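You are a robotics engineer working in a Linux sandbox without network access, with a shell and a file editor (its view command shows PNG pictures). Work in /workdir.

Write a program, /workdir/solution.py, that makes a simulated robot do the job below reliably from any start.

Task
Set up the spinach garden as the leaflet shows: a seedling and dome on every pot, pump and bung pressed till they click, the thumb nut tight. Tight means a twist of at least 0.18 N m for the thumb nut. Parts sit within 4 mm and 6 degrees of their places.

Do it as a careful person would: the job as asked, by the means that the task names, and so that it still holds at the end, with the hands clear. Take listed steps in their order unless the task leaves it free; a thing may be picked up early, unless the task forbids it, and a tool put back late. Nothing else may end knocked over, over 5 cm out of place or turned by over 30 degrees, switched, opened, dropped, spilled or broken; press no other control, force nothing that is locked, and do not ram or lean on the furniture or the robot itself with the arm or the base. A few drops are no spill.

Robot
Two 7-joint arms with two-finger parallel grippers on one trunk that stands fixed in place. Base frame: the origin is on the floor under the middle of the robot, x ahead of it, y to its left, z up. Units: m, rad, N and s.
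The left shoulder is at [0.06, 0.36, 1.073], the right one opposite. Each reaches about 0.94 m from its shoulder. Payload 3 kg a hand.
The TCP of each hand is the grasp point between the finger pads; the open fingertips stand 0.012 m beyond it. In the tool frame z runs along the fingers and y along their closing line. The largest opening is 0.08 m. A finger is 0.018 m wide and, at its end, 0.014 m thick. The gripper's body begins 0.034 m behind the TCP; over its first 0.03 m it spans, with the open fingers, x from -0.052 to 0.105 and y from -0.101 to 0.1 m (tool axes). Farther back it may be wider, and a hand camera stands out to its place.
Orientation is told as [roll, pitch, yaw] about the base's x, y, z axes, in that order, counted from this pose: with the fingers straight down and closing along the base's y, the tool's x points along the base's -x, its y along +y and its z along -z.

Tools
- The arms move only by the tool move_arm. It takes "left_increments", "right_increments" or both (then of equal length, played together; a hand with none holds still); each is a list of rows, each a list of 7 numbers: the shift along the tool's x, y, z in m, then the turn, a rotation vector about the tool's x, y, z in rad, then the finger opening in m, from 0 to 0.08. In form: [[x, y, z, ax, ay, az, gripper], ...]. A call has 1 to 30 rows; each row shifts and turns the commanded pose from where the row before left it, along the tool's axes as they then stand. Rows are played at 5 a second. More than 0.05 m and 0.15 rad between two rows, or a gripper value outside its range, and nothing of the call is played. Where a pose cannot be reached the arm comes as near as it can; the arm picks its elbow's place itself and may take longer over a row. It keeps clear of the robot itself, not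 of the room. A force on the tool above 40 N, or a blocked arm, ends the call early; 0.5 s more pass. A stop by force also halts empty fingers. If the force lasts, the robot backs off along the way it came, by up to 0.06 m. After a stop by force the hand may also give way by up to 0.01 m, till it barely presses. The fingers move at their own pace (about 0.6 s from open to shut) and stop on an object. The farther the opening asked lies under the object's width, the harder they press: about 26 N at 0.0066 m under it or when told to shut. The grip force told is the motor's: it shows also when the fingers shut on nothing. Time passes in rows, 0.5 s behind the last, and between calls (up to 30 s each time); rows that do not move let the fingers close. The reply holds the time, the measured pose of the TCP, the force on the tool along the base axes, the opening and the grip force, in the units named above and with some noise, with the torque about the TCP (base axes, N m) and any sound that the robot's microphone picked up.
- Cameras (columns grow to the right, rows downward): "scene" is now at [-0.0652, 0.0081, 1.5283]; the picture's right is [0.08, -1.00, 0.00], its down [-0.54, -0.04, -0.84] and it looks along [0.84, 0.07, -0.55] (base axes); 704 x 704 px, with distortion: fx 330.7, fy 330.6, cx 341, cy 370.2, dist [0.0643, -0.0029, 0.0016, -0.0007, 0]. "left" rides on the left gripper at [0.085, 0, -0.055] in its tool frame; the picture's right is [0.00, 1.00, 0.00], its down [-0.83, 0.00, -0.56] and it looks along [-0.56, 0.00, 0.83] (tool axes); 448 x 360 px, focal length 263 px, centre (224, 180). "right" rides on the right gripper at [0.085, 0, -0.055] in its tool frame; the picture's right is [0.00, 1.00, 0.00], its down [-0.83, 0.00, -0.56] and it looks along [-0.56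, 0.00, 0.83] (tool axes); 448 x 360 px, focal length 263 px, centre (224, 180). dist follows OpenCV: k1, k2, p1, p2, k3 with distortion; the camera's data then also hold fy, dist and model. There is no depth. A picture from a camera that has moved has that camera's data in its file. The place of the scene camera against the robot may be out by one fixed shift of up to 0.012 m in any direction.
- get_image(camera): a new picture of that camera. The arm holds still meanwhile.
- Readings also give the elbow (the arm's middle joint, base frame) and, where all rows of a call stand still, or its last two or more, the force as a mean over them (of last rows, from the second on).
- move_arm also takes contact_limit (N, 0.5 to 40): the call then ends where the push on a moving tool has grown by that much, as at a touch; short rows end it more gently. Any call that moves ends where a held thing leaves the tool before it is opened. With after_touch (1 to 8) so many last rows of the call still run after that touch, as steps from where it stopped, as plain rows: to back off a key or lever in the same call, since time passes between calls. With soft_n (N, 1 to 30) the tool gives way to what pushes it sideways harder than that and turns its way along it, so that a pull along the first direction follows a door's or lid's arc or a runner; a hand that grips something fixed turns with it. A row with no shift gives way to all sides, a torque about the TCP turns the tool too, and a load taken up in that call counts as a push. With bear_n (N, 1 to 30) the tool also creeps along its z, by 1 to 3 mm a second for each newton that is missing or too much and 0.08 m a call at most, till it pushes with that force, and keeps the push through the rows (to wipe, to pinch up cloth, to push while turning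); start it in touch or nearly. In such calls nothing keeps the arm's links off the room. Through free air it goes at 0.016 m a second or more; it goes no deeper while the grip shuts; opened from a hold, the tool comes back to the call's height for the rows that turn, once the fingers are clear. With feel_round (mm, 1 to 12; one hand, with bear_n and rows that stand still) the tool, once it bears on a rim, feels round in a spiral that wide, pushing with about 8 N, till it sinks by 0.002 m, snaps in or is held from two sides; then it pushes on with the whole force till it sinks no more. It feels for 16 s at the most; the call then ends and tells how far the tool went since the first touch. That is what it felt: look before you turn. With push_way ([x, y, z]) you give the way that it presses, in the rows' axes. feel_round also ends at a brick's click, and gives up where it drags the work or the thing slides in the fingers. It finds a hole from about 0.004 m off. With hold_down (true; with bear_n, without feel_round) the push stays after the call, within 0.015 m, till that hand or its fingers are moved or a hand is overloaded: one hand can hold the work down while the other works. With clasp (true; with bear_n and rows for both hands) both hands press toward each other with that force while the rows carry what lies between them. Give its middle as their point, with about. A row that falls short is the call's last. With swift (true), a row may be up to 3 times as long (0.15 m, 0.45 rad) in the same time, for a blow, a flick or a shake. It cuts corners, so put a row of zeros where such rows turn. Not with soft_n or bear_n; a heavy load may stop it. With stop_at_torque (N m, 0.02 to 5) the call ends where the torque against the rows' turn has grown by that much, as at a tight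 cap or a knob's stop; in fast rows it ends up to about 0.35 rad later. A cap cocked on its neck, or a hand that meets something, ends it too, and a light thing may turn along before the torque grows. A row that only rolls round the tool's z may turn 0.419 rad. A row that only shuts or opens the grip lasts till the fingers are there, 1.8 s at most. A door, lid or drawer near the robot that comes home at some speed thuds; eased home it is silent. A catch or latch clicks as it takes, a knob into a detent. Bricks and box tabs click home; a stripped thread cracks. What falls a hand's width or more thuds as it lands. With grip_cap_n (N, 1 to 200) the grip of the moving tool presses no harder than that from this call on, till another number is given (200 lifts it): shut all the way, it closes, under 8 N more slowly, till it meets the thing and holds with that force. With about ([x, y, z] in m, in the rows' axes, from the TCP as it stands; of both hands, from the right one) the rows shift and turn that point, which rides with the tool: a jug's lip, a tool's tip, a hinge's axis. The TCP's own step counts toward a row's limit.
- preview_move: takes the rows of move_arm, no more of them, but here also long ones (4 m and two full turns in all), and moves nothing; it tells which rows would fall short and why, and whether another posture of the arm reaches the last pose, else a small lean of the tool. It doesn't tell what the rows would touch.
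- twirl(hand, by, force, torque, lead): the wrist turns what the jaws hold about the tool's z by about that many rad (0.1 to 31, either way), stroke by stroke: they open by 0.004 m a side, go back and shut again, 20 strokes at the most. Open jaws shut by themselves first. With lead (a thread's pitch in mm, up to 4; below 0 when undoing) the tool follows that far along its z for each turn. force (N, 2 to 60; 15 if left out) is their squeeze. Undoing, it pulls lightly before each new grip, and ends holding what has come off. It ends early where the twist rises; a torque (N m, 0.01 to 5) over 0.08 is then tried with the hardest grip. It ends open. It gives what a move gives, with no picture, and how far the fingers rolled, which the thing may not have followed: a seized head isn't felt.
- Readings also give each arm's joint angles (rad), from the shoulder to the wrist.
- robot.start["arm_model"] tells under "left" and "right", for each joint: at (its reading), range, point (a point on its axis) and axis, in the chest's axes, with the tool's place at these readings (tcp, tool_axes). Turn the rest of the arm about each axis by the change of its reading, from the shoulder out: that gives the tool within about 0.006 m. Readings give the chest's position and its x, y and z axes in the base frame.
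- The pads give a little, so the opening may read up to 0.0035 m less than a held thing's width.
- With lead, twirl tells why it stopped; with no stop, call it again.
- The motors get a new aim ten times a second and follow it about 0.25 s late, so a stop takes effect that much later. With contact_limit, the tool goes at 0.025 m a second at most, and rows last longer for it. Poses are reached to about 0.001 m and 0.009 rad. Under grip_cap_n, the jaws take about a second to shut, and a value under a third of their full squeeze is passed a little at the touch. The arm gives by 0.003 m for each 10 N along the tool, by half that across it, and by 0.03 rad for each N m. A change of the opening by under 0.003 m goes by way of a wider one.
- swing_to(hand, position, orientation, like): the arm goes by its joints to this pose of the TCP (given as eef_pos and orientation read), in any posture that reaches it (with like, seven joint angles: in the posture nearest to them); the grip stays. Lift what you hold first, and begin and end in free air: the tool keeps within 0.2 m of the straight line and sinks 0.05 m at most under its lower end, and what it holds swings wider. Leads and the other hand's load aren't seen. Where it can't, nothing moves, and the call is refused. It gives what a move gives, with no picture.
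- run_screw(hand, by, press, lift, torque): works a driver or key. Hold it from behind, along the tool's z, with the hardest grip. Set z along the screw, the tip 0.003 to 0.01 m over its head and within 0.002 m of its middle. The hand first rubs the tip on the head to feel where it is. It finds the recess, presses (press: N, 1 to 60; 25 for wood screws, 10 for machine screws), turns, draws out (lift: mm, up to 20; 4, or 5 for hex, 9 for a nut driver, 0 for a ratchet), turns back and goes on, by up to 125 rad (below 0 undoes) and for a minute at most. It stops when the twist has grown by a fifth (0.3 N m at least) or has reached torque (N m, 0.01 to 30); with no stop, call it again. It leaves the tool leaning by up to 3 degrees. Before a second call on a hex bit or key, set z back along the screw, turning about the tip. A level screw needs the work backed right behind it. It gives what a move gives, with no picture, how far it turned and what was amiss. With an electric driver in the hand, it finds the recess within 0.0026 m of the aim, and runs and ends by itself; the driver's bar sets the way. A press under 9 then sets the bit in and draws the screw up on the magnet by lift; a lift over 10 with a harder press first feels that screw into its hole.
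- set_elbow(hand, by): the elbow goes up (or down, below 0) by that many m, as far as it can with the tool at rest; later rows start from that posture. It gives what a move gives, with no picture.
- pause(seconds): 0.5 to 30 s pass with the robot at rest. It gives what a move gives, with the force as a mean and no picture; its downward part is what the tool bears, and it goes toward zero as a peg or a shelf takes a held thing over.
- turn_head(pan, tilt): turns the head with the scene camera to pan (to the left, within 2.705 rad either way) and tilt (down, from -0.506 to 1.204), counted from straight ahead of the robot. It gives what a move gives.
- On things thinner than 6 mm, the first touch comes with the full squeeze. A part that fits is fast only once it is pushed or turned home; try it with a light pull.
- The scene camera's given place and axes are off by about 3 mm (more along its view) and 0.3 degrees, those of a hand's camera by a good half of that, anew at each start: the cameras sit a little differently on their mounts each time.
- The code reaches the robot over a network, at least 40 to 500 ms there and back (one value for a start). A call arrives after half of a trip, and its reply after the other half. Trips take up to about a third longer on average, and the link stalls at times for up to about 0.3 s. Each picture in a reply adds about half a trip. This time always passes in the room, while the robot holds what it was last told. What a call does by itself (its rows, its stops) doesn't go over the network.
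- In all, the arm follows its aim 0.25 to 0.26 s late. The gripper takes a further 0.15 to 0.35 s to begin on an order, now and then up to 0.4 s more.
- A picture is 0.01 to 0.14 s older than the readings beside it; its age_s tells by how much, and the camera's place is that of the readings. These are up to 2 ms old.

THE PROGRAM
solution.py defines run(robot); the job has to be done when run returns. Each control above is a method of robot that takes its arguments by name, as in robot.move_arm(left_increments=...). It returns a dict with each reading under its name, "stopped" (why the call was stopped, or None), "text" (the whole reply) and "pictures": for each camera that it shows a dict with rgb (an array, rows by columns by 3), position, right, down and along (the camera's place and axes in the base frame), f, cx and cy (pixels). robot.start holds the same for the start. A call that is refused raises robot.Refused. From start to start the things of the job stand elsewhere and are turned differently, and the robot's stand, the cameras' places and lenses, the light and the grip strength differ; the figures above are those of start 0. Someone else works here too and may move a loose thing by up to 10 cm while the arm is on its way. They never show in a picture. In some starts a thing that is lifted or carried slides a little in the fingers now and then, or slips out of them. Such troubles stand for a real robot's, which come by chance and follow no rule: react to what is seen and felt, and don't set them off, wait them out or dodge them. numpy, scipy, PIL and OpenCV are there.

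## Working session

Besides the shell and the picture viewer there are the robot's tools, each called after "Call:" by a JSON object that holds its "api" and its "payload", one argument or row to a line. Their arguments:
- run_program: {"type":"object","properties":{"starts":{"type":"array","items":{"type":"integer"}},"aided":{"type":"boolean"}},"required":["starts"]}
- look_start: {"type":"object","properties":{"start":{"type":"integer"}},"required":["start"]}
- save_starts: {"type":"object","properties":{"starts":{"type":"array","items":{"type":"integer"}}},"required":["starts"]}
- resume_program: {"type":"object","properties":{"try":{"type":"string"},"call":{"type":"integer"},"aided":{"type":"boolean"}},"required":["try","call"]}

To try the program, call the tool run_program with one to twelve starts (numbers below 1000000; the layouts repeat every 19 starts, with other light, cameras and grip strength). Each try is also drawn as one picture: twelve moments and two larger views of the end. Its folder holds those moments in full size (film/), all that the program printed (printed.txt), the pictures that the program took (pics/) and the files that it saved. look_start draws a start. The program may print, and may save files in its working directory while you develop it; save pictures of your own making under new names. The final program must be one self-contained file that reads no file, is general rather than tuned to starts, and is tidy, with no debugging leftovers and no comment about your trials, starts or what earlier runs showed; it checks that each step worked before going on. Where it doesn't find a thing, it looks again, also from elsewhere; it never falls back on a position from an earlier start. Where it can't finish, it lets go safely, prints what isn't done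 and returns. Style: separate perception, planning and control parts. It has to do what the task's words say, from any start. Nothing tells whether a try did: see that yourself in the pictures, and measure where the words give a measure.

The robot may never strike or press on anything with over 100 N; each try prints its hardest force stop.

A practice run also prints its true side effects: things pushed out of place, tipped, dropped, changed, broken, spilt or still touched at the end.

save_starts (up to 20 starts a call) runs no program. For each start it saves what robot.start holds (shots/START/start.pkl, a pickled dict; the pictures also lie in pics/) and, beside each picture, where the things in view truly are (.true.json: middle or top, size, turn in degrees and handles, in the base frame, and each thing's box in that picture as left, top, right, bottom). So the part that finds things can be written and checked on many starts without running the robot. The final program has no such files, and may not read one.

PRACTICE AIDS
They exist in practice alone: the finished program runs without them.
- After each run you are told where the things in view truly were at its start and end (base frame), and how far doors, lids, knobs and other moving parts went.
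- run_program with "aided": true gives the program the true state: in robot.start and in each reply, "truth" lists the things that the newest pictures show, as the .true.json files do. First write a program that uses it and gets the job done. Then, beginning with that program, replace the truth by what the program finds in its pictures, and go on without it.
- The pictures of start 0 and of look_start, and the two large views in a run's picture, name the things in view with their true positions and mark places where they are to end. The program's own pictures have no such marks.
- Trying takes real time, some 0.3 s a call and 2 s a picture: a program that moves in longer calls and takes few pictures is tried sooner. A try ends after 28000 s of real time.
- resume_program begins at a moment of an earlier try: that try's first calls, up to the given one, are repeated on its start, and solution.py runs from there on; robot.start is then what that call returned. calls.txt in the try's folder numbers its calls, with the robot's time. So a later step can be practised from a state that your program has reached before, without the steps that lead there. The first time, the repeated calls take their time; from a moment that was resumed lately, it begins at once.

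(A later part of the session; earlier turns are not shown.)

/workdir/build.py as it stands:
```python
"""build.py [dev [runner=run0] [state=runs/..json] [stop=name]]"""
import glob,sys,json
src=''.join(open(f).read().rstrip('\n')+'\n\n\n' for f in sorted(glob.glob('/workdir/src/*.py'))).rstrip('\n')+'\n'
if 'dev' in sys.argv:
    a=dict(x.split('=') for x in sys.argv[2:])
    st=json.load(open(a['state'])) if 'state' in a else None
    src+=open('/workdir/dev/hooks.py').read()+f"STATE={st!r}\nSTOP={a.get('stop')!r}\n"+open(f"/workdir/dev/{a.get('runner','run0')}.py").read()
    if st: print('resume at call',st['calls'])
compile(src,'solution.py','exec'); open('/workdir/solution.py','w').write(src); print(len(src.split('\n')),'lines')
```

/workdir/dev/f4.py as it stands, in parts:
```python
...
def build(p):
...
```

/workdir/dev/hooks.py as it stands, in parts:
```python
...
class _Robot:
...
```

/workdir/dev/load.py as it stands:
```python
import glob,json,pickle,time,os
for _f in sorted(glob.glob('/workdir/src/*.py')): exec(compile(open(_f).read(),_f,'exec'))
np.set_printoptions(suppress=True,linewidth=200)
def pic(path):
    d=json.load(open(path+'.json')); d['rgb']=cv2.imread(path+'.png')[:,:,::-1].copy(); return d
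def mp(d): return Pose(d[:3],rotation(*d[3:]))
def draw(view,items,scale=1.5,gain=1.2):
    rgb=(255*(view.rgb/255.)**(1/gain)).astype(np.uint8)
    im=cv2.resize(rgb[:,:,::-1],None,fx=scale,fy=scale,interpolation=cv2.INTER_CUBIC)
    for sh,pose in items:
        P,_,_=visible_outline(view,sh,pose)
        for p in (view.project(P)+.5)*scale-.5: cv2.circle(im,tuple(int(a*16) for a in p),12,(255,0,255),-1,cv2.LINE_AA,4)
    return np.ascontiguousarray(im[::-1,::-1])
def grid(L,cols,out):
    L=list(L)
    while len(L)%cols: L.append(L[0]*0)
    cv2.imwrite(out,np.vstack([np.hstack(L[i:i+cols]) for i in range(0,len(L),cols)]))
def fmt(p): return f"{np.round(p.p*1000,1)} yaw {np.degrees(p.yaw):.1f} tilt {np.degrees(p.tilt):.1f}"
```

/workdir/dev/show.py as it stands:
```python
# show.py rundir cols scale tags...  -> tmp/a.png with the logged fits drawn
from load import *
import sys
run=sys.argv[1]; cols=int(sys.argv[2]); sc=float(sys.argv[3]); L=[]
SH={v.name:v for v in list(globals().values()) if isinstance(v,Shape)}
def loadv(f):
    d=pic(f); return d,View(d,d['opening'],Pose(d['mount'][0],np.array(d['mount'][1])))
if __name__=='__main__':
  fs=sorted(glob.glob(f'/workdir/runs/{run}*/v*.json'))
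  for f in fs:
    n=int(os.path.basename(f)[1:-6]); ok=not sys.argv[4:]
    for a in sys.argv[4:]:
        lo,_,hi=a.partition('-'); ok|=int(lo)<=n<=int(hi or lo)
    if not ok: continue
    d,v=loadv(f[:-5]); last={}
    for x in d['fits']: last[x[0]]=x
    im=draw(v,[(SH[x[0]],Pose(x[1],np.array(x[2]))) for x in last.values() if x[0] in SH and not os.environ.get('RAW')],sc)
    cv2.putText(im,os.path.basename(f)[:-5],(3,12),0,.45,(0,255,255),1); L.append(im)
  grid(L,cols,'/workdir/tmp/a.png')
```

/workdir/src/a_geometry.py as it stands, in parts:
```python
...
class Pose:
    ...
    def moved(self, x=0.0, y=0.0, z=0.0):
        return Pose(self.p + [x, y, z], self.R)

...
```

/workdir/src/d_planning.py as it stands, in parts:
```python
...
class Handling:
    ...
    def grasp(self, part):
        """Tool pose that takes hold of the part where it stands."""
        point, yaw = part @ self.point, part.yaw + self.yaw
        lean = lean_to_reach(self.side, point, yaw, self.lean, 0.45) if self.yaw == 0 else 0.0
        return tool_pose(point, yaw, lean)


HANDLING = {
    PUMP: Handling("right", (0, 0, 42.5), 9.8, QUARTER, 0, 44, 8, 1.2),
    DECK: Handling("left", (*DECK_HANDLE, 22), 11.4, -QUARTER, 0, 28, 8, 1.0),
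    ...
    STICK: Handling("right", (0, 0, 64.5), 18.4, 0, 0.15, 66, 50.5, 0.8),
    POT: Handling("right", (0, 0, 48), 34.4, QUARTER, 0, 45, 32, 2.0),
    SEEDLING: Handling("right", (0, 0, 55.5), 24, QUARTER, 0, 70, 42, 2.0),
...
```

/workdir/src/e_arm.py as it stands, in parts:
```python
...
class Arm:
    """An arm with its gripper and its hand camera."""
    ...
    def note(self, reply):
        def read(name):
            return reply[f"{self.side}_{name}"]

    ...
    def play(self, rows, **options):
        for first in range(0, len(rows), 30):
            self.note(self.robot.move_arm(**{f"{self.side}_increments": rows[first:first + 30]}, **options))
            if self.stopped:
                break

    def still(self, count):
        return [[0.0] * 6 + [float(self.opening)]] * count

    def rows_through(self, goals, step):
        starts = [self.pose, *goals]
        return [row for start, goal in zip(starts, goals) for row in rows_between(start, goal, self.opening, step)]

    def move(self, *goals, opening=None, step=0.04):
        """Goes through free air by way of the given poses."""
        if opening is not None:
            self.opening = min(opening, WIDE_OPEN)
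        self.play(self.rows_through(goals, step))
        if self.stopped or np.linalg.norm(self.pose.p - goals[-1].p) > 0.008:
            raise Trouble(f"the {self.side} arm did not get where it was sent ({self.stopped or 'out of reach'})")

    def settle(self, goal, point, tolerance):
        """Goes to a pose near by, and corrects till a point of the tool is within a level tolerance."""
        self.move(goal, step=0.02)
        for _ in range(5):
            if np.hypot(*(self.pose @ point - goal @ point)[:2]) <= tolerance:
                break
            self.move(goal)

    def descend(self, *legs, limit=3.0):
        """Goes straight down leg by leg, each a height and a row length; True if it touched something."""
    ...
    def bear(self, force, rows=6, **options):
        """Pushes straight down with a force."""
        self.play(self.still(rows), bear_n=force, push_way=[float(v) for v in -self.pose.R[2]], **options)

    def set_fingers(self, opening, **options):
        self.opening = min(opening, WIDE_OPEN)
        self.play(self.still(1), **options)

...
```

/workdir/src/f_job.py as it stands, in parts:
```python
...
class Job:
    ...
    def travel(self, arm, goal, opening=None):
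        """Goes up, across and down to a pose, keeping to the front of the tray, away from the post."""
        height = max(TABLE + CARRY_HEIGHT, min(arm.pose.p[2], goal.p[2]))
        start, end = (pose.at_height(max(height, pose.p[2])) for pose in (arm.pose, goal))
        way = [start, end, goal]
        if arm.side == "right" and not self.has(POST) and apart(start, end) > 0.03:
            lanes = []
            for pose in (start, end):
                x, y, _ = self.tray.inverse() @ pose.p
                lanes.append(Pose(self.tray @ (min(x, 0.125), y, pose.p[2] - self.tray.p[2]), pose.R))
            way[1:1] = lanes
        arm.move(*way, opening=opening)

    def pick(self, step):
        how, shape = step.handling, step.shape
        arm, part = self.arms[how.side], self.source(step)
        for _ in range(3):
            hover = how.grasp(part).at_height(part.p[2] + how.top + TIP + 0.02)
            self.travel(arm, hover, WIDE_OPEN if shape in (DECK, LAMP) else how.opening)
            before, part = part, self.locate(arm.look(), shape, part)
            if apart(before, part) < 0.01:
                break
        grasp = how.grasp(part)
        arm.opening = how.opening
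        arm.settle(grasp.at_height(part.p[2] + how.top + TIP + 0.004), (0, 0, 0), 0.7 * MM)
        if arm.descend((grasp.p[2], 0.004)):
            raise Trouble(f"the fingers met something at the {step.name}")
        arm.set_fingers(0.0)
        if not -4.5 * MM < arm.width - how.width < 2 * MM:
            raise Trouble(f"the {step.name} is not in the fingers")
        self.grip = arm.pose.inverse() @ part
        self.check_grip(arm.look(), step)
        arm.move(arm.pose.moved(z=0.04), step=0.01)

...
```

Call:
{"api": "run_program", "payload": {
  "starts": [0]
}}

```text
start 0: the program ran to its end; ended at 93 s after 54 calls; force stops 0; side effects: none; picture: runs/006_start0/film.png
truly, at the start (base frame, m): garden tank middle [0.835, 0.024, 0.778], turned -96.0 degrees; planting deck middle [0.667, 0.342, 0.77], turned -95.0 degrees; net pot middle [0.609, -0.169, 0.77], turned -91.0 degrees; spinach seedling middle [0.676, -0.17, 0.781], turned -91.0 degrees; seedling dome middle [0.744, -0.171, 0.773], turned -91.0 degrees; net pot middle [0.608, -0.236, 0.77], turned -91.0 degrees; spinach seedling middle [0.675, -0.238, 0.781], turned -91.0 degrees; seedling dome middle [0.743, -0.239, 0.773], turned -91.0 degrees; net pot middle [0.606, -0.304, 0.77], turned -91.0 degrees; spinach seedling middle [0.673, -0.306, 0.781], turned -91.0 degrees; seedling dome middle [0.741, -0.307, 0.773], turned -91.0 degrees; net pot middle [0.605, -0.372, 0.77], turned -91.0 degrees; spinach seedling middle [0.672, -0.374, 0.781], turned -91.0 degrees; seedling dome middle [0.74, -0.375, 0.773], turned -91.0 degrees; level stick middle [0.812, -0.172, 0.781], turned -91.0 degrees; lamp post middle [0.877, -0.275, 0.85], turned -91.0 degrees
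truly, at the end (base frame, m): garden tank middle [0.835, 0.024, 0.778], turned -96.0 degrees; planting deck middle [0.667, 0.342, 0.77], turned -95.0 degrees; net pot middle [0.609, -0.169, 0.77], turned -91.0 degrees; spinach seedling middle [0.676, -0.17, 0.781], turned -91.0 degrees; seedling dome middle [0.744, -0.171, 0.773], turned -91.0 degrees; net pot middle [0.608, -0.236, 0.77], turned -91.0 degrees; spinach seedling middle [0.675, -0.238, 0.781], turned -91.0 degrees; seedling dome middle [0.743, -0.239, 0.773], turned -91.0 degrees; net pot middle [0.606, -0.304, 0.77], turned -91.0 degrees; spinach seedling middle [0.673, -0.306, 0.781], turned -91.0 degrees; seedling dome middle [0.741, -0.307, 0.773], turned -91.0 degrees; net pot middle [0.605, -0.372, 0.77], turned -91.0 degrees; spinach seedling middle [0.672, -0.374, 0.781], turned -91.0 degrees; seedling dome middle [0.74, -0.375, 0.773], turned -91.0 degrees; level stick middle [0.812, -0.172, 0.781], turned -91.0 degrees; lamp post middle [0.877, -0.275, 0.85], turned -91.0 degrees
move
      ERR [ 0.2  0.1 -0.7] [-3.   2.   2.2]
      ERR [ 0.3 -0.4 -1.2] [-4.   2.  -1.8]
      ERR [ 0.3 -0.4 -1.2] [-4.   2.  -1.8]
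      ERR [ 0.3 -0.4 -1.2] [-4.   2.  -1.8]
      ERR [ 0.4 -0.1 -1.3] [-4.   2.  -1.8]
still
      ERR [ 0.3 -0.1 -1.3] [-4.   2.  -1.8]
      ERR [ 0.4 -0.1 -1.2] [-4.   2.  -1.8]
      ERR [ 0.4 -0.1 -1.2] [-4.   2.  -1.8]
      ERR [ 0.3 -0.1 -1.3] [-4.   2.  -1.8]
move
      ERR [0.5 0.  0.1] [-4.   2.  -1.8]
      ERR [ 0.4 -0.2 -0.1] [-4.   2.  -1.8]
      ERR [ 0.4 -0.2 -0.2] [-4.   2.  -1.8]
      ERR [ 0.4 -0.2 -0.2] [-4.   2.  -1.8]
      ERR [ 0.4 -0.2 -0.2] [-4.   2.  -1.8]
still
      ERR [ 0.4 -0.2 -0.2] [-4.   2.  -1.8]
      ERR [ 0.4 -0.2 -0.2] [-4.   2.  -1.8]
      ERR [ 0.4 -0.2 -0.2] [-4.   2.  -1.8]
      ERR [ 0.4 -0.2 -0.2] [-4.   2.  -1.8]
move
      ERR [-0.6 -0.2 -0.2] [-4.   2.  -1.8]
      ERR [-0.6 -0.2 -0.2] [-4.   2.  -1.8]
      ERR [-0.6 -0.2 -0.2] [-4.   2.  -1.8]
      ERR [-0.6 -0.2 -0.2] [-4.   2.  -1.8]
      ERR [-0.6 -0.2 -0.2] [-4.   2.  -1.8]
still
      ERR [-0.6 -0.2 -0.2] [-4.   2.  -1.8]
      ERR [-0.6 -0.2 -0.2] [-4.   2.  -1.8]
      ERR [-0.6 -0.2 -0.2] [-4.   2.  -1.8]
      ERR [-0.6 -0.2 -0.2] [-4.   2.  -1.8]
move
      ERR [ 0.6  0.3 -0.1] [-3.   3.   1.6]
      ERR [ 0.5  0.4 -0.1] [-2.   3.   4.7]
      ERR [ 0.5  0.4 -0.2] [-2.   3.   4.7]
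      ERR [ 0.5  0.4 -0.1] [-2.   3.   4.7]
      ERR [ 0.5  0.4 -0.1] [-2.   3.   4.7]
still
      ERR [ 0.5  0.4 -0.2] [-2.   3.   4.7]
      ERR [ 0.5  0.4 -0.1] [-2.   3.   4.7]
      ERR [ 0.5  0.4 -0.2] [-2.   3.   4.7]
      ERR [ 0.5  0.4 -0.2] [-2.   3.   4.7]
move
      ERR [ 0.7 -0.3  0. ] [-2.   2.   4.7]
      ERR [ 0.6 -0.3 -0.1] [-2.   3.   4.7]
      ERR [ 0.6 -0.3 -0.1] [-2.   3.   4.7]
      ERR [ 0.6 -0.3 -0.1] [-2.   3.   4.7]
      ERR [ 0.6 -0.3 -0.1] [-2.   3.   4.7]
still
      ERR [ 0.6 -0.3 -0.1] [-2.   3.   4.7]
      ERR [ 0.6 -0.3 -0.1] [-2.   3.   4.7]
      ERR [ 0.6 -0.3 -0.1] [-2.   3.   4.7]
      ERR [ 0.6 -0.3 -0.1] [-2.   3.   4.7]
move
      ERR [ 0.5 -0.1  0.2] [-2.   3.   4.7]
      ERR [ 0.5 -0.2  0.2] [-2.   3.   4.7]
      ERR [ 0.5 -0.2  0.2] [-2.   3.   4.7]
      ERR [ 0.5 -0.2  0.2] [-2.   3.   4.7]
      ERR [ 0.5 -0.2  0.2] [-2.   3.   4.7]
still
      ERR [ 0.5 -0.2  0.2] [-2.   3.   4.7]
      ERR [ 0.5 -0.2  0.2] [-2.   3.   4.7]
      ERR [ 0.5 -0.2  0.2] [-2.   3.   4.7]
      ERR [ 0.5 -0.2  0.2] [-2.   3.   4.7]
```

```bash
cd /workdir
python3 - <<'E'
s=open('src/d_planning.py').read()
s=s.replace("(0, 0, 42.5), 9.8","(0, 0, 43.5), 9.8").replace("(0, 0, 48), 34.4","(0, 0, 48.7), 34.4")
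open('src/d_planning.py','w').write(s)
s=open('src/f_job.py').read()
s=s.replace("if arm.descend((grasp.p[2], 0.004)):","if arm.descend((grasp.p[2], 0.004)) and arm.pose.p[2] > grasp.p[2] + 0.002:")
open('src/f_job.py','w').write(s)
s=open('src/e_arm.py').read()
s=s.replace("def move(self, *goals, opening=None, step=0.04):","def move(self, *goals, opening=None, step=0.04, rest=0):").replace("self.play(self.rows_through(goals, step))","self.play(self.rows_through(goals, step) + self.still(rest))")
s=s.replace("self.move(goal, step=0.02)\n","self.move(goal, step=0.02, rest=2)\n").replace("            self.move(goal)\n","            self.move(goal, rest=2)\n")
open('src/e_arm.py','w').write(s)
s=open('src/f_job.py').read()
s=s.replace("arm.move(*way, opening=opening)","arm.move(*way, opening=opening, rest=2)")
open('src/f_job.py','w').write(s)
E
python3 build.py dev "stop=pot 2"
```

```text
944 lines
```

Call:
{"api": "run_program", "payload": {
  "starts": [0]
}}

```text
start 0: the program ran to its end; ended at 56 s after 25 calls; force stops 0; side effects: none; picture: runs/007_start0/film.png
truly, at the start (base frame, m): garden tank middle [0.835, 0.024, 0.778], turned -96.0 degrees; planting deck middle [0.667, 0.342, 0.77], turned -95.0 degrees; net pot middle [0.609, -0.169, 0.77], turned -91.0 degrees; spinach seedling middle [0.676, -0.17, 0.781], turned -91.0 degrees; seedling dome middle [0.744, -0.171, 0.773], turned -91.0 degrees; net pot middle [0.608, -0.236, 0.77], turned -91.0 degrees; spinach seedling middle [0.675, -0.238, 0.781], turned -91.0 degrees; seedling dome middle [0.743, -0.239, 0.773], turned -91.0 degrees; net pot middle [0.606, -0.304, 0.77], turned -91.0 degrees; spinach seedling middle [0.673, -0.306, 0.781], turned -91.0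 degrees; seedling dome middle [0.741, -0.307, 0.773], turned -91.0 degrees; net pot middle [0.605, -0.372, 0.77], turned -91.0 degrees; spinach seedling middle [0.672, -0.374, 0.781], turned -91.0 degrees; seedling dome middle [0.74, -0.375, 0.773], turned -91.0 degrees; level stick middle [0.812, -0.172, 0.781], turned -91.0 degrees; lamp post middle [0.877, -0.275, 0.85], turned -91.0 degrees
truly, at the end (base frame, m): garden tank middle [0.649, 0.02, 0.778], turned -92.0 degrees; planting deck middle [0.667, 0.342, 0.77], turned -95.0 degrees; net pot middle [0.609, -0.169, 0.77], turned -91.0 degrees; spinach seedling middle [0.676, -0.17, 0.781], turned -91.0 degrees; seedling dome middle [0.744, -0.171, 0.773], turned -91.0 degrees; net pot middle [0.608, -0.236, 0.77], turned -91.0 degrees; spinach seedling middle [0.675, -0.238, 0.781], turned -91.0 degrees; seedling dome middle [0.743, -0.239, 0.773], turned -91.0 degrees; net pot middle [0.606, -0.304, 0.77], turned -91.0 degrees; spinach seedling middle [0.673, -0.306, 0.781], turned -91.0 degrees; seedling dome middle [0.741, -0.307, 0.773], turned -91.0 degrees; net pot middle [0.605, -0.372, 0.77], turned -91.0 degrees; spinach seedling middle [0.672, -0.374, 0.781], turned -91.0 degrees; seedling dome middle [0.74, -0.375, 0.773], turned -91.0 degrees; lamp post middle [0.877, -0.275, 0.85], turned -91.0 degrees; grow light hood middle [0.845, 0.328, 0.757], turned -95.0 degrees
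.2] M[-0.01, 0.03, 0.02] w9.1/26.3 ey-0.38 
  #14 look v014r tool-reading [ 0.11 -0.19 -0.49] [ 0.   0.4 -0.1]
    fit pump: [ 808.2 -375.1  748.4] y-1.8 t1.8 d[-0.1  1.5  0.9] m0.91 v0.51
  #15 t33.8 r 5  p[806.5, -376.8, 831.6] o[0.007, 0.007, 1.553] F[-0.6, 0.2, -1.1] M[0.03, 0.02, 0.0] w9.1/26.2 ey-0.38 
  #16 t39.1 r 22  p[600.4, 21.0, 820.8] o[0.01, 0.032, 1.562] F[0.0, -0.21, -0.82] M[0.0, 0.01, 0.01] w9.1/26.0 ey-0.23 
  #17 look v017r tool-reading [-0.36  0.14 -0.75] [-0.7  2.5 -0.1]
    fit pump: [600.3  21.  777.1] y-0.6 t0.0 d[-0.1 -0.4  0.2] m0.92 v0.52
    search r6 0.2s tank: [637.2  19.9 740. ] y-1.5 t0.0 d[ 0.5 -0.5 -0. ] m0.96 v0.17
  #18 t41.5 r 3  p[601.9, 21.5, 803.3] o[0.019, 0.042, 1.546] F[0.22, 0.24, -0.91] M[0.02, -0.02, 0.0] w9.1/26.2 ey-0.23 
  #19 t42.9 r 3  p[600.5, 21.3, 803.3] o[0.019, 0.042, 1.546] F[-0.27, -0.01, -0.53] M[-0.02, 0.0, -0.03] w9.1/25.7 ey-0.23 
  #20 t44.4 r 3  p[601.5, 21.1, 803.7] o[0.021, 0.033, 1.546] F[0.21, 0.4, -0.81] M[-0.02, 0.0, -0.03] w9.1/25.9 ey-0.23 
  #21 t48.2 r 19 {'contact_limit': 3.0} p[601.3, 20.7, 792.4] o[0.017, 0.031, 1.546] F[-1.5, -2.4, 0.8] M[0.07, -0.08, 0.04] w9.1/26.0 ey-0.23 ['heard: snap', "stopped in row 15 (right hand): the force on the tool changed by as much as was asked; the commanded pose now lies on the row's line, as far along as the tool got"]
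gap pump 0.9
  #22 t51.1 r 10 {'bear_n': 25, 'push_way': [-0.03, -0.02, 1.0]} p[601.4, 20.8, 792.2] o[0.014, 0.029, 1.546] F[-9.34, -7.67, 21.7] M[-0.02, 0.02, 0.02] w9.1/25.9 ey-0.23 
gap pump 0.7
  #23 look v023r tool-reading [ 0.16  0.05 -0.68] [-1.6  1.6 -0.9]
    fit pump: [601.4  21.4 748.1] y-0.8 t0.0 d[-0.3  0.6 -0.4] m0.87 v0.50
  #24 t53.9 r 1  p[602.3, 20.6, 792.5] o[0.016, 0.029, 1.546] F[1.84, -0.47, 0.16] M[0.0, 0.06, 0.0] w23.5/0.1 ey-0.23 
  #25 t55.4 r 3  p[600.9, 21.2, 821.1] o[0.024, 0.029, 1.545] F[0.0, 0.1, 0.6] M[0.01, 0.0, 0.01] w24.2/0.1 ey-0.23 
Traceback (most recent call last):
  File "solution.py", line 942, in run
    job.pick(step); job.place(step)
                    ~~~~~~~~~^^^^^^
  File "solution.py", line 837, in place
    arm.move(arm.pose.at_height(seat.p[2] + how.top + TIP + 0.03), step=0.02)
    ~~~~~~~~^^^^^^^^^^^^^^^^^^^^^^^^^^^^^^^^^^^^^^^^^^^^^^^^^^^^^^^^^^^^^^^^^
  File "solution.py", line 666, in move
    raise Trouble(f"the {self.side} arm did not get where it was sent ({self.stopped or 'out of reach'})")
<run_path>.Trouble: the right arm did not get where it was sent (out of reach)
```

```bash
cd /workdir && cat runs/007_start0/printed.txt | sed -n 4,60p | cut -c1-330; cat runs/007_start0/calls.txt | head -30; cd dev; python3 show.py 007 3 1.3
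```

```text
  #1 t5.6 l 10  p[778.3, 30.2, 864.6] o[-0.003, -0.023, -0.108] F[0.4, -0.2, -0.8] M[-0.01, 0.03, -0.03] w80.0/0.0 ey0.24 
  #2 look v002l tool-reading [0.27 0.41 0.45] [-2.1 -0.8 -1.4]
    search r6 0.1s tank: [819.3  25.3 740. ] y-6.3 t0.0 d[ 1.4 -0.3  0. ] m0.89 v0.71
  #3 t7.4 l 1  p[780.5, 28.6, 835.8] o[0.003, -0.023, -0.108] F[-0.3, -0.8, 0.0] M[-0.01, -0.03, -0.04] w80.0/0.1 ey0.24 
  #4 t9.7 l 7 {'contact_limit': 3.0} p[779.8, 29.1, 808.0] o[0.003, -0.024, -0.108] F[-0.2, 0.5, 1.0] M[0.03, -0.02, -0.01] w80.0/0.1 ey0.23 
  #5 t14.2 l 18  p[583.0, 18.8, 809.0] o[-0.005, -0.03, -0.028] F[4.7, 0.6, 1.4] M[0.07, -0.02, 0.05] w80.0/0.1 ey0.24 
  #6 t16.3 l 6  p[583.8, 15.5, 956.5] o[0.003, 0.003, 0.002] F[0.0, 0.1, 0.3] M[0.03, 0.02, 0.0] w80.0/0.1 ey0.27 
  #7 look v007l tool-reading [ 0.03 -0.02 -0.32] [-0.3  1.9 -1.6]
    search r6 0.1s tank: [636.7  20.4 740. ] y-1.6 t0.0 d[ 1.   4.7 -0. ] m0.89 v1.00
  #8 t20.1 l 12  p[617.2, 341.5, 961.1] o[0.002, 0.0, -1.576] F[-0.4, -0.4, 0.8] M[0.03, -0.03, 0.05] w80.0/0.1 ey0.36 
== pump (after call 8)
  #9 t26.0 r 21  p[807.9, -376.6, 823.7] o[-0.002, -0.004, 1.553] F[0.21, 0.17, -0.72] M[-0.02, 0.04, 0.0] w23.8/0.1 ey-0.38 
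  #10 look v010r tool-reading [-0.28 -0.19 -0.31] [-1.8  2.  -0.1]
    search r6 0.1s pump: [ 808.2 -376.4  748. ] y-0.9 t0.0 d[ 1.1 -0.1 -0. ] m0.92 v1.00
  #11 t28.0 r 3  p[808.0, -376.3, 807.7] o[0.005, 0.007, 1.553] F[-0.11, -0.09, -0.2] M[-0.01, 0.0, -0.01] w23.8/0.1 ey-0.38 
  #12 t29.9 r 5 {'contact_limit': 3.0} p[807.6, -376.3, 792.0] o[0.005, 0.007, 1.553] F[0.8, -0.7, 0.8] M[0.01, -0.02, -0.01] w23.8/0.0 ey-0.38 
  #13 t31.3 r 1  p[807.5, -376.3, 792.0] o[0.007, 0.007, 1.553] F[-0.01, 0.09, 0.2] M[-0.01, 0.03, 0.02] w9.1/26.3 ey-0.38 
  #14 look v014r tool-reading [ 0.11 -0.19 -0.49] [ 0.   0.4 -0.1]
    fit pump: [ 808.2 -375.1  748.4] y-1.8 t1.8 d[-0.1  1.5  0.9] m0.91 v0.51
  #15 t33.8 r 5  p[806.5, -376.8, 831.6] o[0.007, 0.007, 1.553] F[-0.6, 0.2, -1.1] M[0.03, 0.02, 0.0] w9.1/26.2 ey-0.38 
  #16 t39.1 r 22  p[600.4, 21.0, 820.8] o[0.01, 0.032, 1.562] F[0.0, -0.21, -0.82] M[0.0, 0.01, 0.01] w9.1/26.0 ey-0.23 
  #17 look v017r tool-reading [-0.36  0.14 -0.75] [-0.7  2.5 -0.1]
    fit pump: [600.3  21.  777.1] y-0.6 t0.0 d[-0.1 -0.4  0.2] m0.92 v0.52
    search r6 0.2s tank: [637.2  19.9 740. ] y-1.5 t0.0 d[ 0.5 -0.5 -0. ] m0.96 v0.17
  #18 t41.5 r 3  p[601.9, 21.5, 803.3] o[0.019, 0.042, 1.546] F[0.22, 0.24, -0.91] M[0.02, -0.02, 0.0] w9.1/26.2 ey-0.23 
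  #19 t42.9 r 3  p[600.5, 21.3, 803.3] o[0.019, 0.042, 1.546] F[-0.27, -0.01, -0.53] M[-0.02, 0.0, -0.03] w9.1/25.7 ey-0.23 
  #20 t44.4 r 3  p[601.5, 21.1, 803.7] o[0.021, 0.033, 1.546] F[0.21, 0.4, -0.81] M[-0.02, 0.0, -0.03] w9.1/25.9 ey-0.23 
  #21 t48.2 r 19 {'contact_limit': 3.0} p[601.3, 20.7, 792.4] o[0.017, 0.031, 1.546] F[-1.5, -2.4, 0.8] M[0.07, -0.08, 0.04] w9.1/26.0 ey-0.23 ['heard: snap', "stopped in row 15 (right hand): the force on the tool changed by as much as was asked; the commanded pose now lies on the row's line, as far along as the tool got"]
gap pump 0.9
  #22 t51.1 r 10 {'bear_n': 25, 'push_way': [-0.03, -0.02, 1.0]} p[601.4, 20.8, 792.2] o[0.014, 0.029, 1.546] F[-9.34, -7.67, 21.7] M[-0.02, 0.02, 0.02] w9.1/25.9 ey-0.23 
gap pump 0.7
  #23 look v023r tool-reading [ 0.16  0.05 -0.68] [-1.6  1.6 -0.9]
    fit pump: [601.4  21.4 748.1] y-0.8 t0.0 d[-0.3  0.6 -0.4] m0.87 v0.50
  #24 t53.9 r 1  p[602.3, 20.6, 792.5] o[0.016, 0.029, 1.546] F[1.84, -0.47, 0.16] M[0.0, 0.06, 0.0] w23.5/0.1 ey-0.23 
  #25 t55.4 r 3  p[600.9, 21.2, 821.1] o[0.024, 0.029, 1.545] F[0.0, 0.1, 0.6] M[0.01, 0.0, 0.01] w24.2/0.1 ey-0.23 
Traceback (most recent call last):
  File "solution.py", line 942, in run
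    job.pick(step); job.place(step)
                    ~~~~~~~~~^^^^^^
  File "solution.py", line 837, in place
    arm.move(arm.pose.at_height(seat.p[2] + how.top + TIP + 0.03), step=0.02)
    ~~~~~~~~^^^^^^^^^^^^^^^^^^^^^^^^^^^^^^^^^^^^^^^^^^^^^^^^^^^^^^^^^^^^^^^^^
  File "solution.py", line 666, in move
    raise Trouble(f"the {self.side} arm did not get where it was sent ({self.stopped or 'out of reach'})")
<run_path>.Trouble: the right arm did not get where it was sent (out of reach)

1 5.6 s move_arm
2 6.0 s get_image
3 7.4 s move_arm
4 9.7 s move_arm
5 14.2 s move_arm
6 16.3 s move_arm
7 16.6 s get_image
8 20.1 s move_arm
9 26.0 s move_arm
10 26.3 s get_image
11 28.0 s move_arm
12 29.9 s move_arm
13 31.3 s move_arm
14 31.7 s get_image
15 33.8 s move_arm
16 39.1 s move_arm
17 39.7 s get_image
18 41.5 s move_arm
19 42.9 s move_arm
20 44.4 s move_arm
21 48.2 s move_arm
22 51.1 s move_arm
23 51.4 s get_image
24 53.9 s move_arm
25 55.4 s move_arm
```

View /workdir/tmp/a.png

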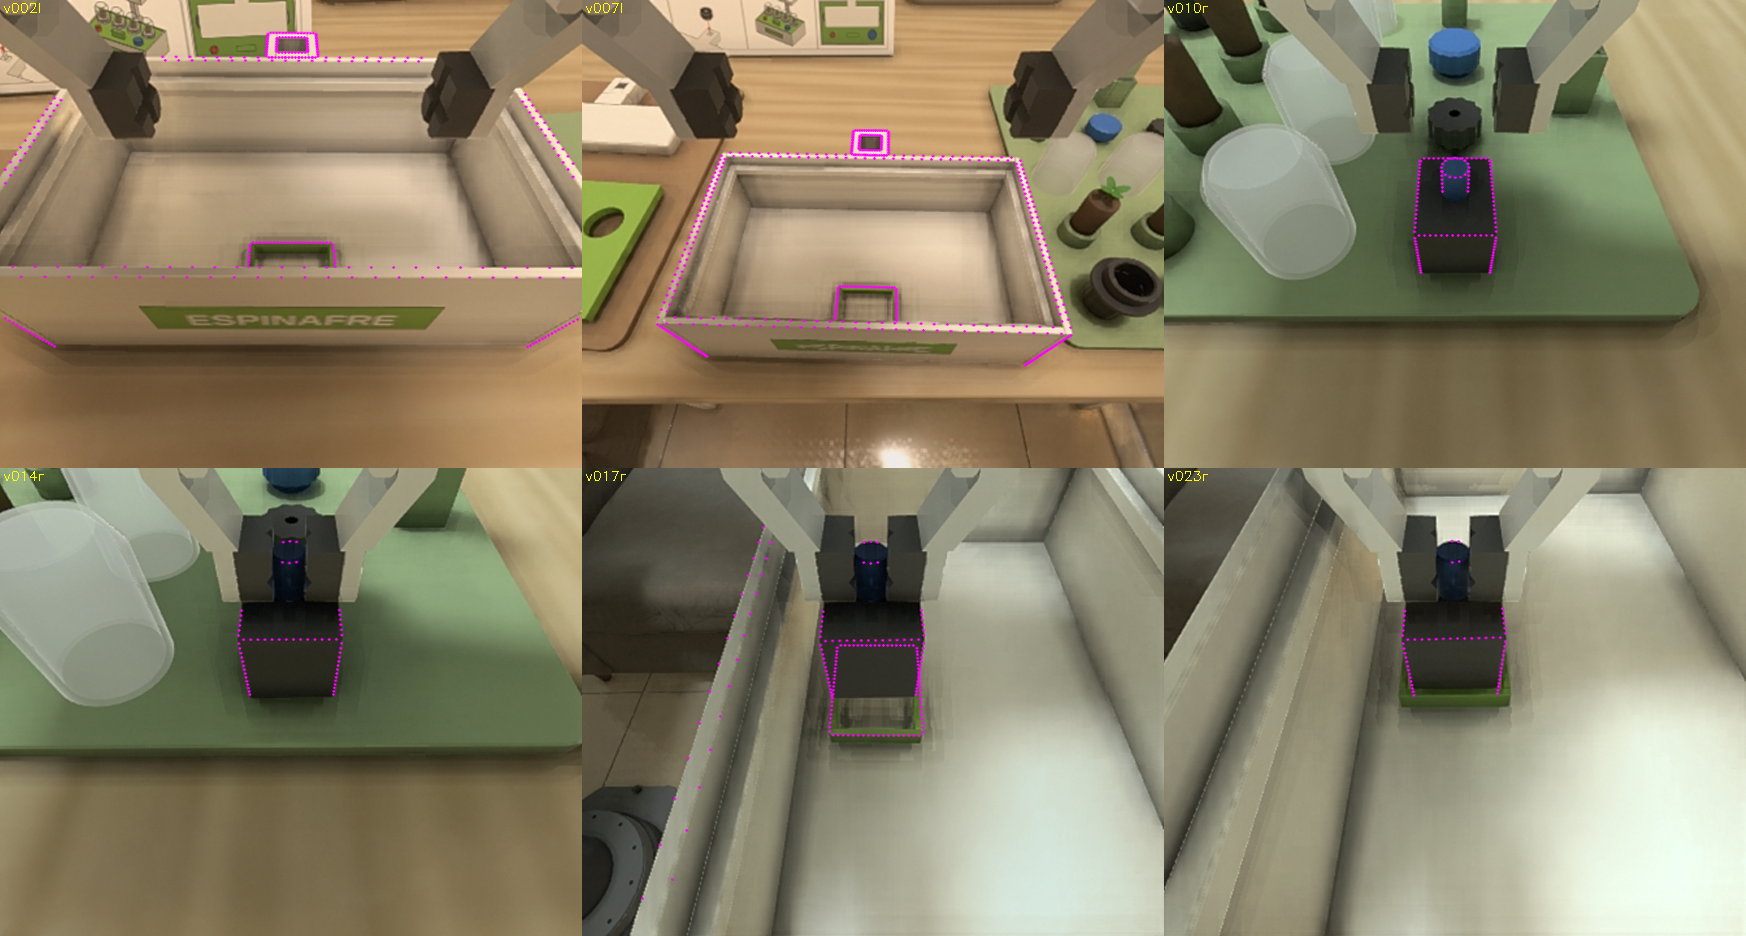

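View /workdir/runs/007_start0/film.png

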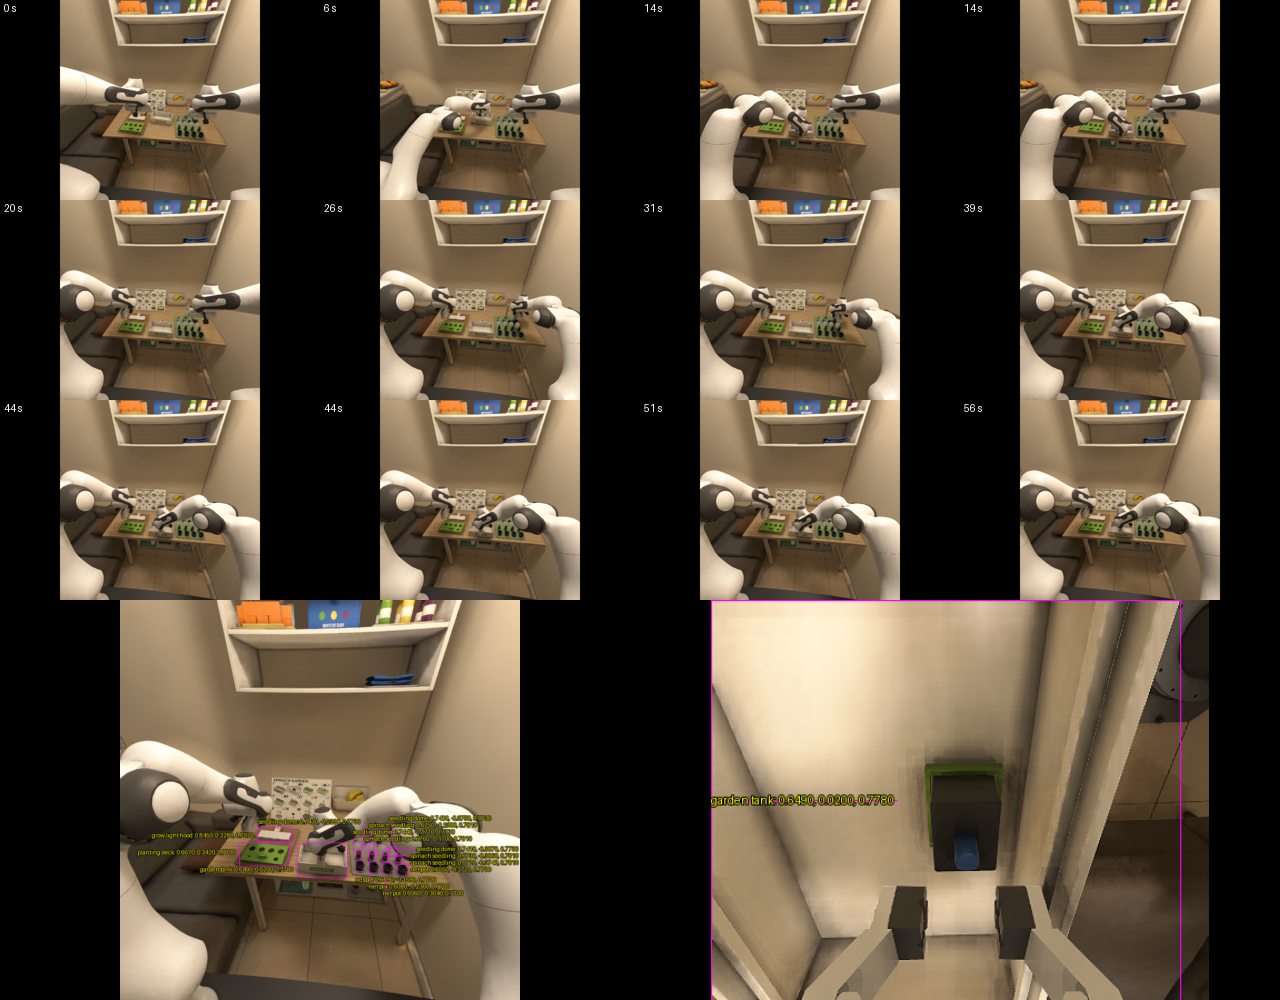

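```bash
cd /workdir && ls runs/007_start0/film | head -40; cat > dev/run_p.py <<'E'
def run(robot):
    r=_Robot(robot); a=Arm(r,'right'); a.opening=0.0
    a.bear(15,8); print(a.text)
    a.note(r.pause(seconds=1))
    a.play(a.still(3))
    print(r._r.preview_move(right_increments=[[0,0,-.01,0,0,0,0]])['text'])
    a.set_fingers(.0135)
    a.play(a.still(3))
    for k in range(4): a.play(a.rows_through([a.pose.moved(z=.01)],.02))
    a.note(r.pause(seconds=1))
E
python3 build.py dev runner=run_p
```

```text
00_0s.png
01_6s.png
02_14s.png
03_14s.png
04_20s.png
05_26s.png
06_31s.png
07_39s.png
08_44s.png
09_44s.png
10_51s.png
11_56s.png
943 lines
```

Call:
{"api": "resume_program", "payload": {
  "try": "007_start0",
  "call": 21
}}

```text
start 0: the program ran to its end; ended at 65 s after 11 calls; force stops 0; side effects: none; picture: runs/008_start0/film.png
truly, at the start (base frame, m): garden tank middle [0.835, 0.024, 0.778], turned -96.0 degrees; planting deck middle [0.667, 0.342, 0.77], turned -95.0 degrees; net pot middle [0.609, -0.169, 0.77], turned -91.0 degrees; spinach seedling middle [0.676, -0.17, 0.781], turned -91.0 degrees; seedling dome middle [0.744, -0.171, 0.773], turned -91.0 degrees; net pot middle [0.608, -0.236, 0.77], turned -91.0 degrees; spinach seedling middle [0.675, -0.238, 0.781], turned -91.0 degrees; seedling dome middle [0.743, -0.239, 0.773], turned -91.0 degrees; net pot middle [0.606, -0.304, 0.77], turned -91.0 degrees; spinach seedling middle [0.673, -0.306, 0.781], turned -91.0 degrees; seedling dome middle [0.741, -0.307, 0.773], turned -91.0 degrees; net pot middle [0.605, -0.372, 0.77], turned -91.0 degrees; spinach seedling middle [0.672, -0.374, 0.781], turned -91.0 degrees; seedling dome middle [0.74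, -0.375, 0.773], turned -91.0 degrees; level stick middle [0.812, -0.172, 0.781], turned -91.0 degrees; lamp post middle [0.877, -0.275, 0.85], turned -91.0 degrees
truly, at the end (base frame, m): garden tank middle [0.65, 0.021, 0.778], turned -91.0 degrees; planting deck middle [0.667, 0.342, 0.77], turned -95.0 degrees; net pot middle [0.609, -0.169, 0.77], turned -91.0 degrees; spinach seedling middle [0.676, -0.17, 0.781], turned -91.0 degrees; seedling dome middle [0.744, -0.171, 0.773], turned -91.0 degrees; net pot middle [0.608, -0.236, 0.77], turned -91.0 degrees; spinach seedling middle [0.675, -0.238, 0.781], turned -91.0 degrees; seedling dome middle [0.743, -0.239, 0.773], turned -91.0 degrees; net pot middle [0.606, -0.304, 0.77], turned -91.0 degrees; spinach seedling middle [0.673, -0.306, 0.781], turned -91.0 degrees; seedling dome middle [0.741, -0.307, 0.773], turned -91.0 degrees; net pot middle [0.605, -0.372, 0.77], turned -91.0 degrees; spinach seedling middle [0.672, -0.374, 0.781], turned -91.0 degrees; seedling dome middle [0.74, -0.375, 0.773], turned -91.0 degrees; level stick middle [0.812, -0.172, 0.781], turned -91.0 degrees; lamp post middle [0.877, -0.275, 0.85], turned -91.0 degrees
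  #1 t50.7 r 8 {'bear_n': 15, 'push_way': [-0.03, -0.02, 1.0]} p[601.6, 20.9, 792.2] o[0.017, 0.032, 1.546] F[-5.51, -4.94, 12.87] M[0.01, 0.01, -0.02] w9.2/26.1 ey-0.23 
time: 50.7
left_eef_pos: [0.6172, 0.3415, 0.9607]
left_orientation: [0.002, 0.002, -1.571]
left_wrist_force: [0.4, 0.2, -0.5]
left_mean force: [-0.19, 0.07, -0.04]
left_moment: [-0.05, -0.04, -0.02]
left_gripper_width: 0.08
left_gripper_force: 0.0
left_joint angles: [-0.079, 0.168, 0.115, 2.161, -0.028, 0.813, -1.518]
left_elbow: [0.1972, 0.3626, 1.3701]
right_eef_pos: [0.6016, 0.0209, 0.7922]
right_orientation: [0.017, 0.032, 1.546]
right_wrist_force: [-6.1, -4.5, 14.2]
right_mean force: [-5.51, -4.94, 12.87]
right_moment: [0.01, 0.01, -0.02]
right_gripper_width: 0.0092
right_gripper_force: 26.1
right_joint angles: [0.449, 0.759, 0.183, 1.709, -0.216, 0.726, -0.796]
right_elbow: [0.3021, -0.2271, 1.2448]
right joints allow a turn about the tool's z of: [3.491, -3.142]
chest position: [-0.0006, -0.0001, 1.0732]
chest axes: [[1.0, 0.0, 0.0004], [0.0, 1.0, 0.0001], [-0.0004, -0.0001, 1.0]]
head pan, tilt: [0.082, 0.578]
  #2 t52.5 r pause {'seconds': 1} p[601.6, 20.9, 792.2] o[0.016, 0.032, 1.546] F[-6.14, -5.25, 14.15] M[-0.02, -0.05, -0.02] w9.2/26.4 ey-0.23 
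  #3 t53.9 r 3  p[601.6, 21.0, 792.2] o[0.016, 0.032, 1.546] F[-5.7, -5.04, 14.2] M[-0.02, -0.03, -0.01] w9.2/26.0 ey-0.23 
every row is in reach
  #4 t56.9 r 1  p[601.5, 21.0, 792.1] o[0.017, 0.032, 1.546] F[0.1, -0.02, 0.34] M[0.0, 0.02, -0.02] w13.2/0.1 ey-0.23 ['heard: pop']
  #5 t58.3 r 3  p[601.5, 21.0, 792.1] o[0.017, 0.032, 1.546] F[-0.39, -0.04, 0.18] M[0.01, 0.01, 0.01] w13.2/0.0 ey-0.23 
  #6 t59.4 r 1  p[601.3, 20.8, 794.5] o[0.017, 0.032, 1.546] F[0.0, 0.2, -0.1] M[0.04, -0.01, -0.01] w13.1/0.0 ey-0.22 
  #7 t60.4 r 1  p[601.5, 21.0, 804.6] o[0.023, 0.031, 1.546] F[-0.4, 0.5, -0.6] M[-0.05, -0.02, 0.0] w13.1/0.1 ey-0.23 
  #8 t61.5 r 1  p[600.9, 20.5, 814.4] o[0.024, 0.031, 1.546] F[1.0, -0.3, -0.3] M[-0.01, 0.02, 0.0] w13.1/0.1 ey-0.23 
  #9 t62.5 r 1  p[600.8, 20.6, 824.8] o[0.023, 0.031, 1.546] F[0.7, -0.4, -0.2] M[0.0, 0.0, 0.0] w13.1/0.0 ey-0.23 
  #10 t64.4 r pause {'seconds': 1} p[600.8, 20.6, 824.9] o[0.024, 0.031, 1.546] F[0.15, 0.04, -0.16] M[-0.01, 0.0, -0.02] w13.1/0.0 ey-0.23
```

```bash
cd /workdir && cat > dev/run_p.py <<'E'
def run(robot):
    print({k:v for k,v in robot.start.items() if not k.startswith(('left','right','pictures','arm_model','text','chest'))})
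    r=_Robot(robot); a=Arm(r,'right'); a.opening=0.0
    def dz(d,n=1): a.play(a.rows_through([a.pose.moved(z=d)],.02)+a.still(3))
    def pull():
        print('pull')
        for k in range(4): dz(.001)
        for k in range(4): dz(-.001)
    pull()
    print('press')
    for k in range(8): dz(-.001)
    for k in range(8): dz(.001)
    pull()
    a.set_fingers(.0135)
    a.play(a.still(3))
    a.set_fingers(0)
    pull()
E
python3 build.py dev runner=run_p
```

```text
950 lines
```

Call:
{"api": "resume_program", "payload": {
  "try": "007_start0",
  "call": 21
}}

```text
start 0: the program ran to its end; ended at 120 s after 43 calls; force stops 0; side effects: gd pump is still touched; picture: runs/009_start0/film.png
truly, at the start (base frame, m): garden tank middle [0.835, 0.024, 0.778], turned -96.0 degrees; planting deck middle [0.667, 0.342, 0.77], turned -95.0 degrees; net pot middle [0.609, -0.169, 0.77], turned -91.0 degrees; spinach seedling middle [0.676, -0.17, 0.781], turned -91.0 degrees; seedling dome middle [0.744, -0.171, 0.773], turned -91.0 degrees; net pot middle [0.608, -0.236, 0.77], turned -91.0 degrees; spinach seedling middle [0.675, -0.238, 0.781], turned -91.0 degrees; seedling dome middle [0.743, -0.239, 0.773], turned -91.0 degrees; net pot middle [0.606, -0.304, 0.77], turned -91.0 degrees; spinach seedling middle [0.673, -0.306, 0.781], turned -91.0 degrees; seedling dome middle [0.741, -0.307, 0.773], turned -91.0 degrees; net pot middle [0.605, -0.372, 0.77], turned -91.0 degrees; spinach seedling middle [0.672, -0.374, 0.781], turned -91.0 degrees; seedling dome middle [0.74, -0.375, 0.773], turned -91.0 degrees; level stick middle [0.812, -0.172, 0.781], turned -91.0 degrees; lamp post middle [0.877, -0.275, 0.85], turned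 -91.0 degrees
truly, at the end (base frame, m): garden tank middle [0.651, 0.021, 0.778], turned -91.0 degrees; planting deck middle [0.667, 0.342, 0.77], turned -95.0 degrees; net pot middle [0.609, -0.169, 0.77], turned -91.0 degrees; spinach seedling middle [0.676, -0.17, 0.781], turned -91.0 degrees; seedling dome middle [0.744, -0.171, 0.773], turned -91.0 degrees; net pot middle [0.608, -0.236, 0.77], turned -91.0 degrees; spinach seedling middle [0.675, -0.238, 0.781], turned -91.0 degrees; seedling dome middle [0.743, -0.239, 0.773], turned -91.0 degrees; net pot middle [0.606, -0.304, 0.77], turned -91.0 degrees; spinach seedling middle [0.673, -0.306, 0.781], turned -91.0 degrees; seedling dome middle [0.741, -0.307, 0.773], turned -91.0 degrees; net pot middle [0.605, -0.372, 0.77], turned -91.0 degrees; grow light hood middle [0.845, 0.328, 0.757], turned -95.0 degrees; water pump middle [0.6, 0.022, 0.771], turned -91.0 degrees; filler bung middle [0.811, -0.24, 0.758], turned -91.0 degrees; thumb nut middle [0.809, -0.308, 0.756], turned -91.0 degrees
0, 792.2] o[0.017, 0.033, 1.546] F[-0.13, -0.06, 0.21] M[0.0, -0.05, -0.01] w9.2/26.2 ey-0.23 
pull
  #25 t89.5 r 4  p[601.0, 21.0, 792.7] o[0.024, 0.033, 1.546] F[0.35, 0.09, -3.22] M[0.04, -0.13, 0.04] w9.2/25.9 ey-0.23 
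  #26 t91.2 r 4  p[601.1, 21.1, 793.2] o[0.026, 0.033, 1.546] F[0.68, 0.46, -4.85] M[0.01, -0.04, 0.04] w9.2/25.6 ey-0.23 
  #27 t92.8 r 4  p[601.5, 20.9, 793.6] o[0.026, 0.033, 1.546] F[0.92, 0.03, -5.46] M[0.01, 0.03, 0.0] w9.2/26.2 ey-0.23 
  #28 t94.5 r 4  p[601.6, 20.6, 794.7] o[0.028, 0.033, 1.546] F[1.47, -0.28, -5.79] M[0.04, 0.02, -0.01] w9.2/25.7 ey-0.23 
  #29 t96.2 r 4  p[601.5, 20.6, 794.4] o[0.026, 0.033, 1.546] F[-0.1, -0.75, -4.05] M[-0.01, 0.01, 0.0] w9.2/26.1 ey-0.23 
  #30 t97.8 r 4  p[601.3, 20.7, 793.5] o[0.025, 0.033, 1.546] F[-2.05, -0.41, -3.05] M[0.02, -0.07, 0.03] w9.2/26.2 ey-0.23 
  #31 t99.4 r 4  p[600.7, 20.9, 793.1] o[0.023, 0.033, 1.546] F[-2.11, -0.49, -2.12] M[-0.02, -0.11, 0.03] w9.2/26.2 ey-0.23 
  #32 t101.1 r 4  p[600.8, 21.0, 792.8] o[0.023, 0.035, 1.547] F[-4.54, -0.72, -0.83] M[-0.03, -0.13, -0.01] w9.2/25.3 ey-0.23 
  #33 t103.4 r 1  p[600.7, 21.1, 792.7] o[0.023, 0.033, 1.547] F[-0.67, -0.2, -0.18] M[-0.03, -0.01, 0.01] w13.2/0.3 ey-0.23 ['heard: pop']
  #34 t104.8 r 3  p[601.0, 21.0, 792.5] o[0.022, 0.035, 1.546] F[-0.18, 0.01, 0.18] M[0.0, -0.04, 0.02] w13.2/0.3 ey-0.23 
  #35 t106.3 r 1  p[599.7, 21.1, 792.0] o[0.022, 0.035, 1.546] F[-1.47, -0.13, 0.36] M[0.0, -0.03, 0.03] w9.1/26.2 ey-0.23 ['heard: snap']
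pull
  #36 t107.9 r 4  p[599.7, 21.1, 792.0] o[0.022, 0.035, 1.546] F[-2.83, 0.0, 0.24] M[-0.03, 0.0, -0.01] w9.1/25.8 ey-0.23 
  #37 t109.6 r 4  p[599.7, 21.1, 792.2] o[0.024, 0.035, 1.546] F[-2.74, 0.27, -1.77] M[-0.02, 0.04, -0.02] w9.0/26.4 ey-0.23 
  #38 t111.2 r 4  p[600.8, 21.2, 793.9] o[0.022, 0.035, 1.546] F[-2.7, 0.38, -1.66] M[-0.01, 0.05, 0.0] w9.0/26.2 ey-0.23 
  #39 t112.9 r 4  p[600.9, 21.1, 794.2] o[0.024, 0.035, 1.546] F[0.2, 0.86, -3.57] M[-0.04, 0.03, -0.01] w9.0/26.2 ey-0.23 
  #40 t114.6 r 4  p[600.7, 21.1, 793.9] o[0.021, 0.035, 1.546] F[-0.39, 0.36, -2.3] M[-0.04, -0.03, 0.01] w9.0/26.1 ey-0.23 
  #41 t116.2 r 4  p[600.3, 21.3, 792.6] o[0.019, 0.035, 1.546] F[-2.17, -0.35, -0.8] M[-0.03, -0.03, 0.02] w9.0/26.5 ey-0.23 
  #42 t117.9 r 4  p[600.3, 21.3, 792.6] o[0.021, 0.035, 1.546] F[-2.11, 0.21, -1.06] M[-0.01, -0.08, 0.02] w9.0/26.4 ey-0.23 
  #43 t119.5 r 4  p[600.4, 21.4, 792.1] o[0.019, 0.035, 1.546] F[-4.78, 1.01, -0.05] M[-0.05, -0.09, -0.02] w9.0/26.2 ey-0.23
```

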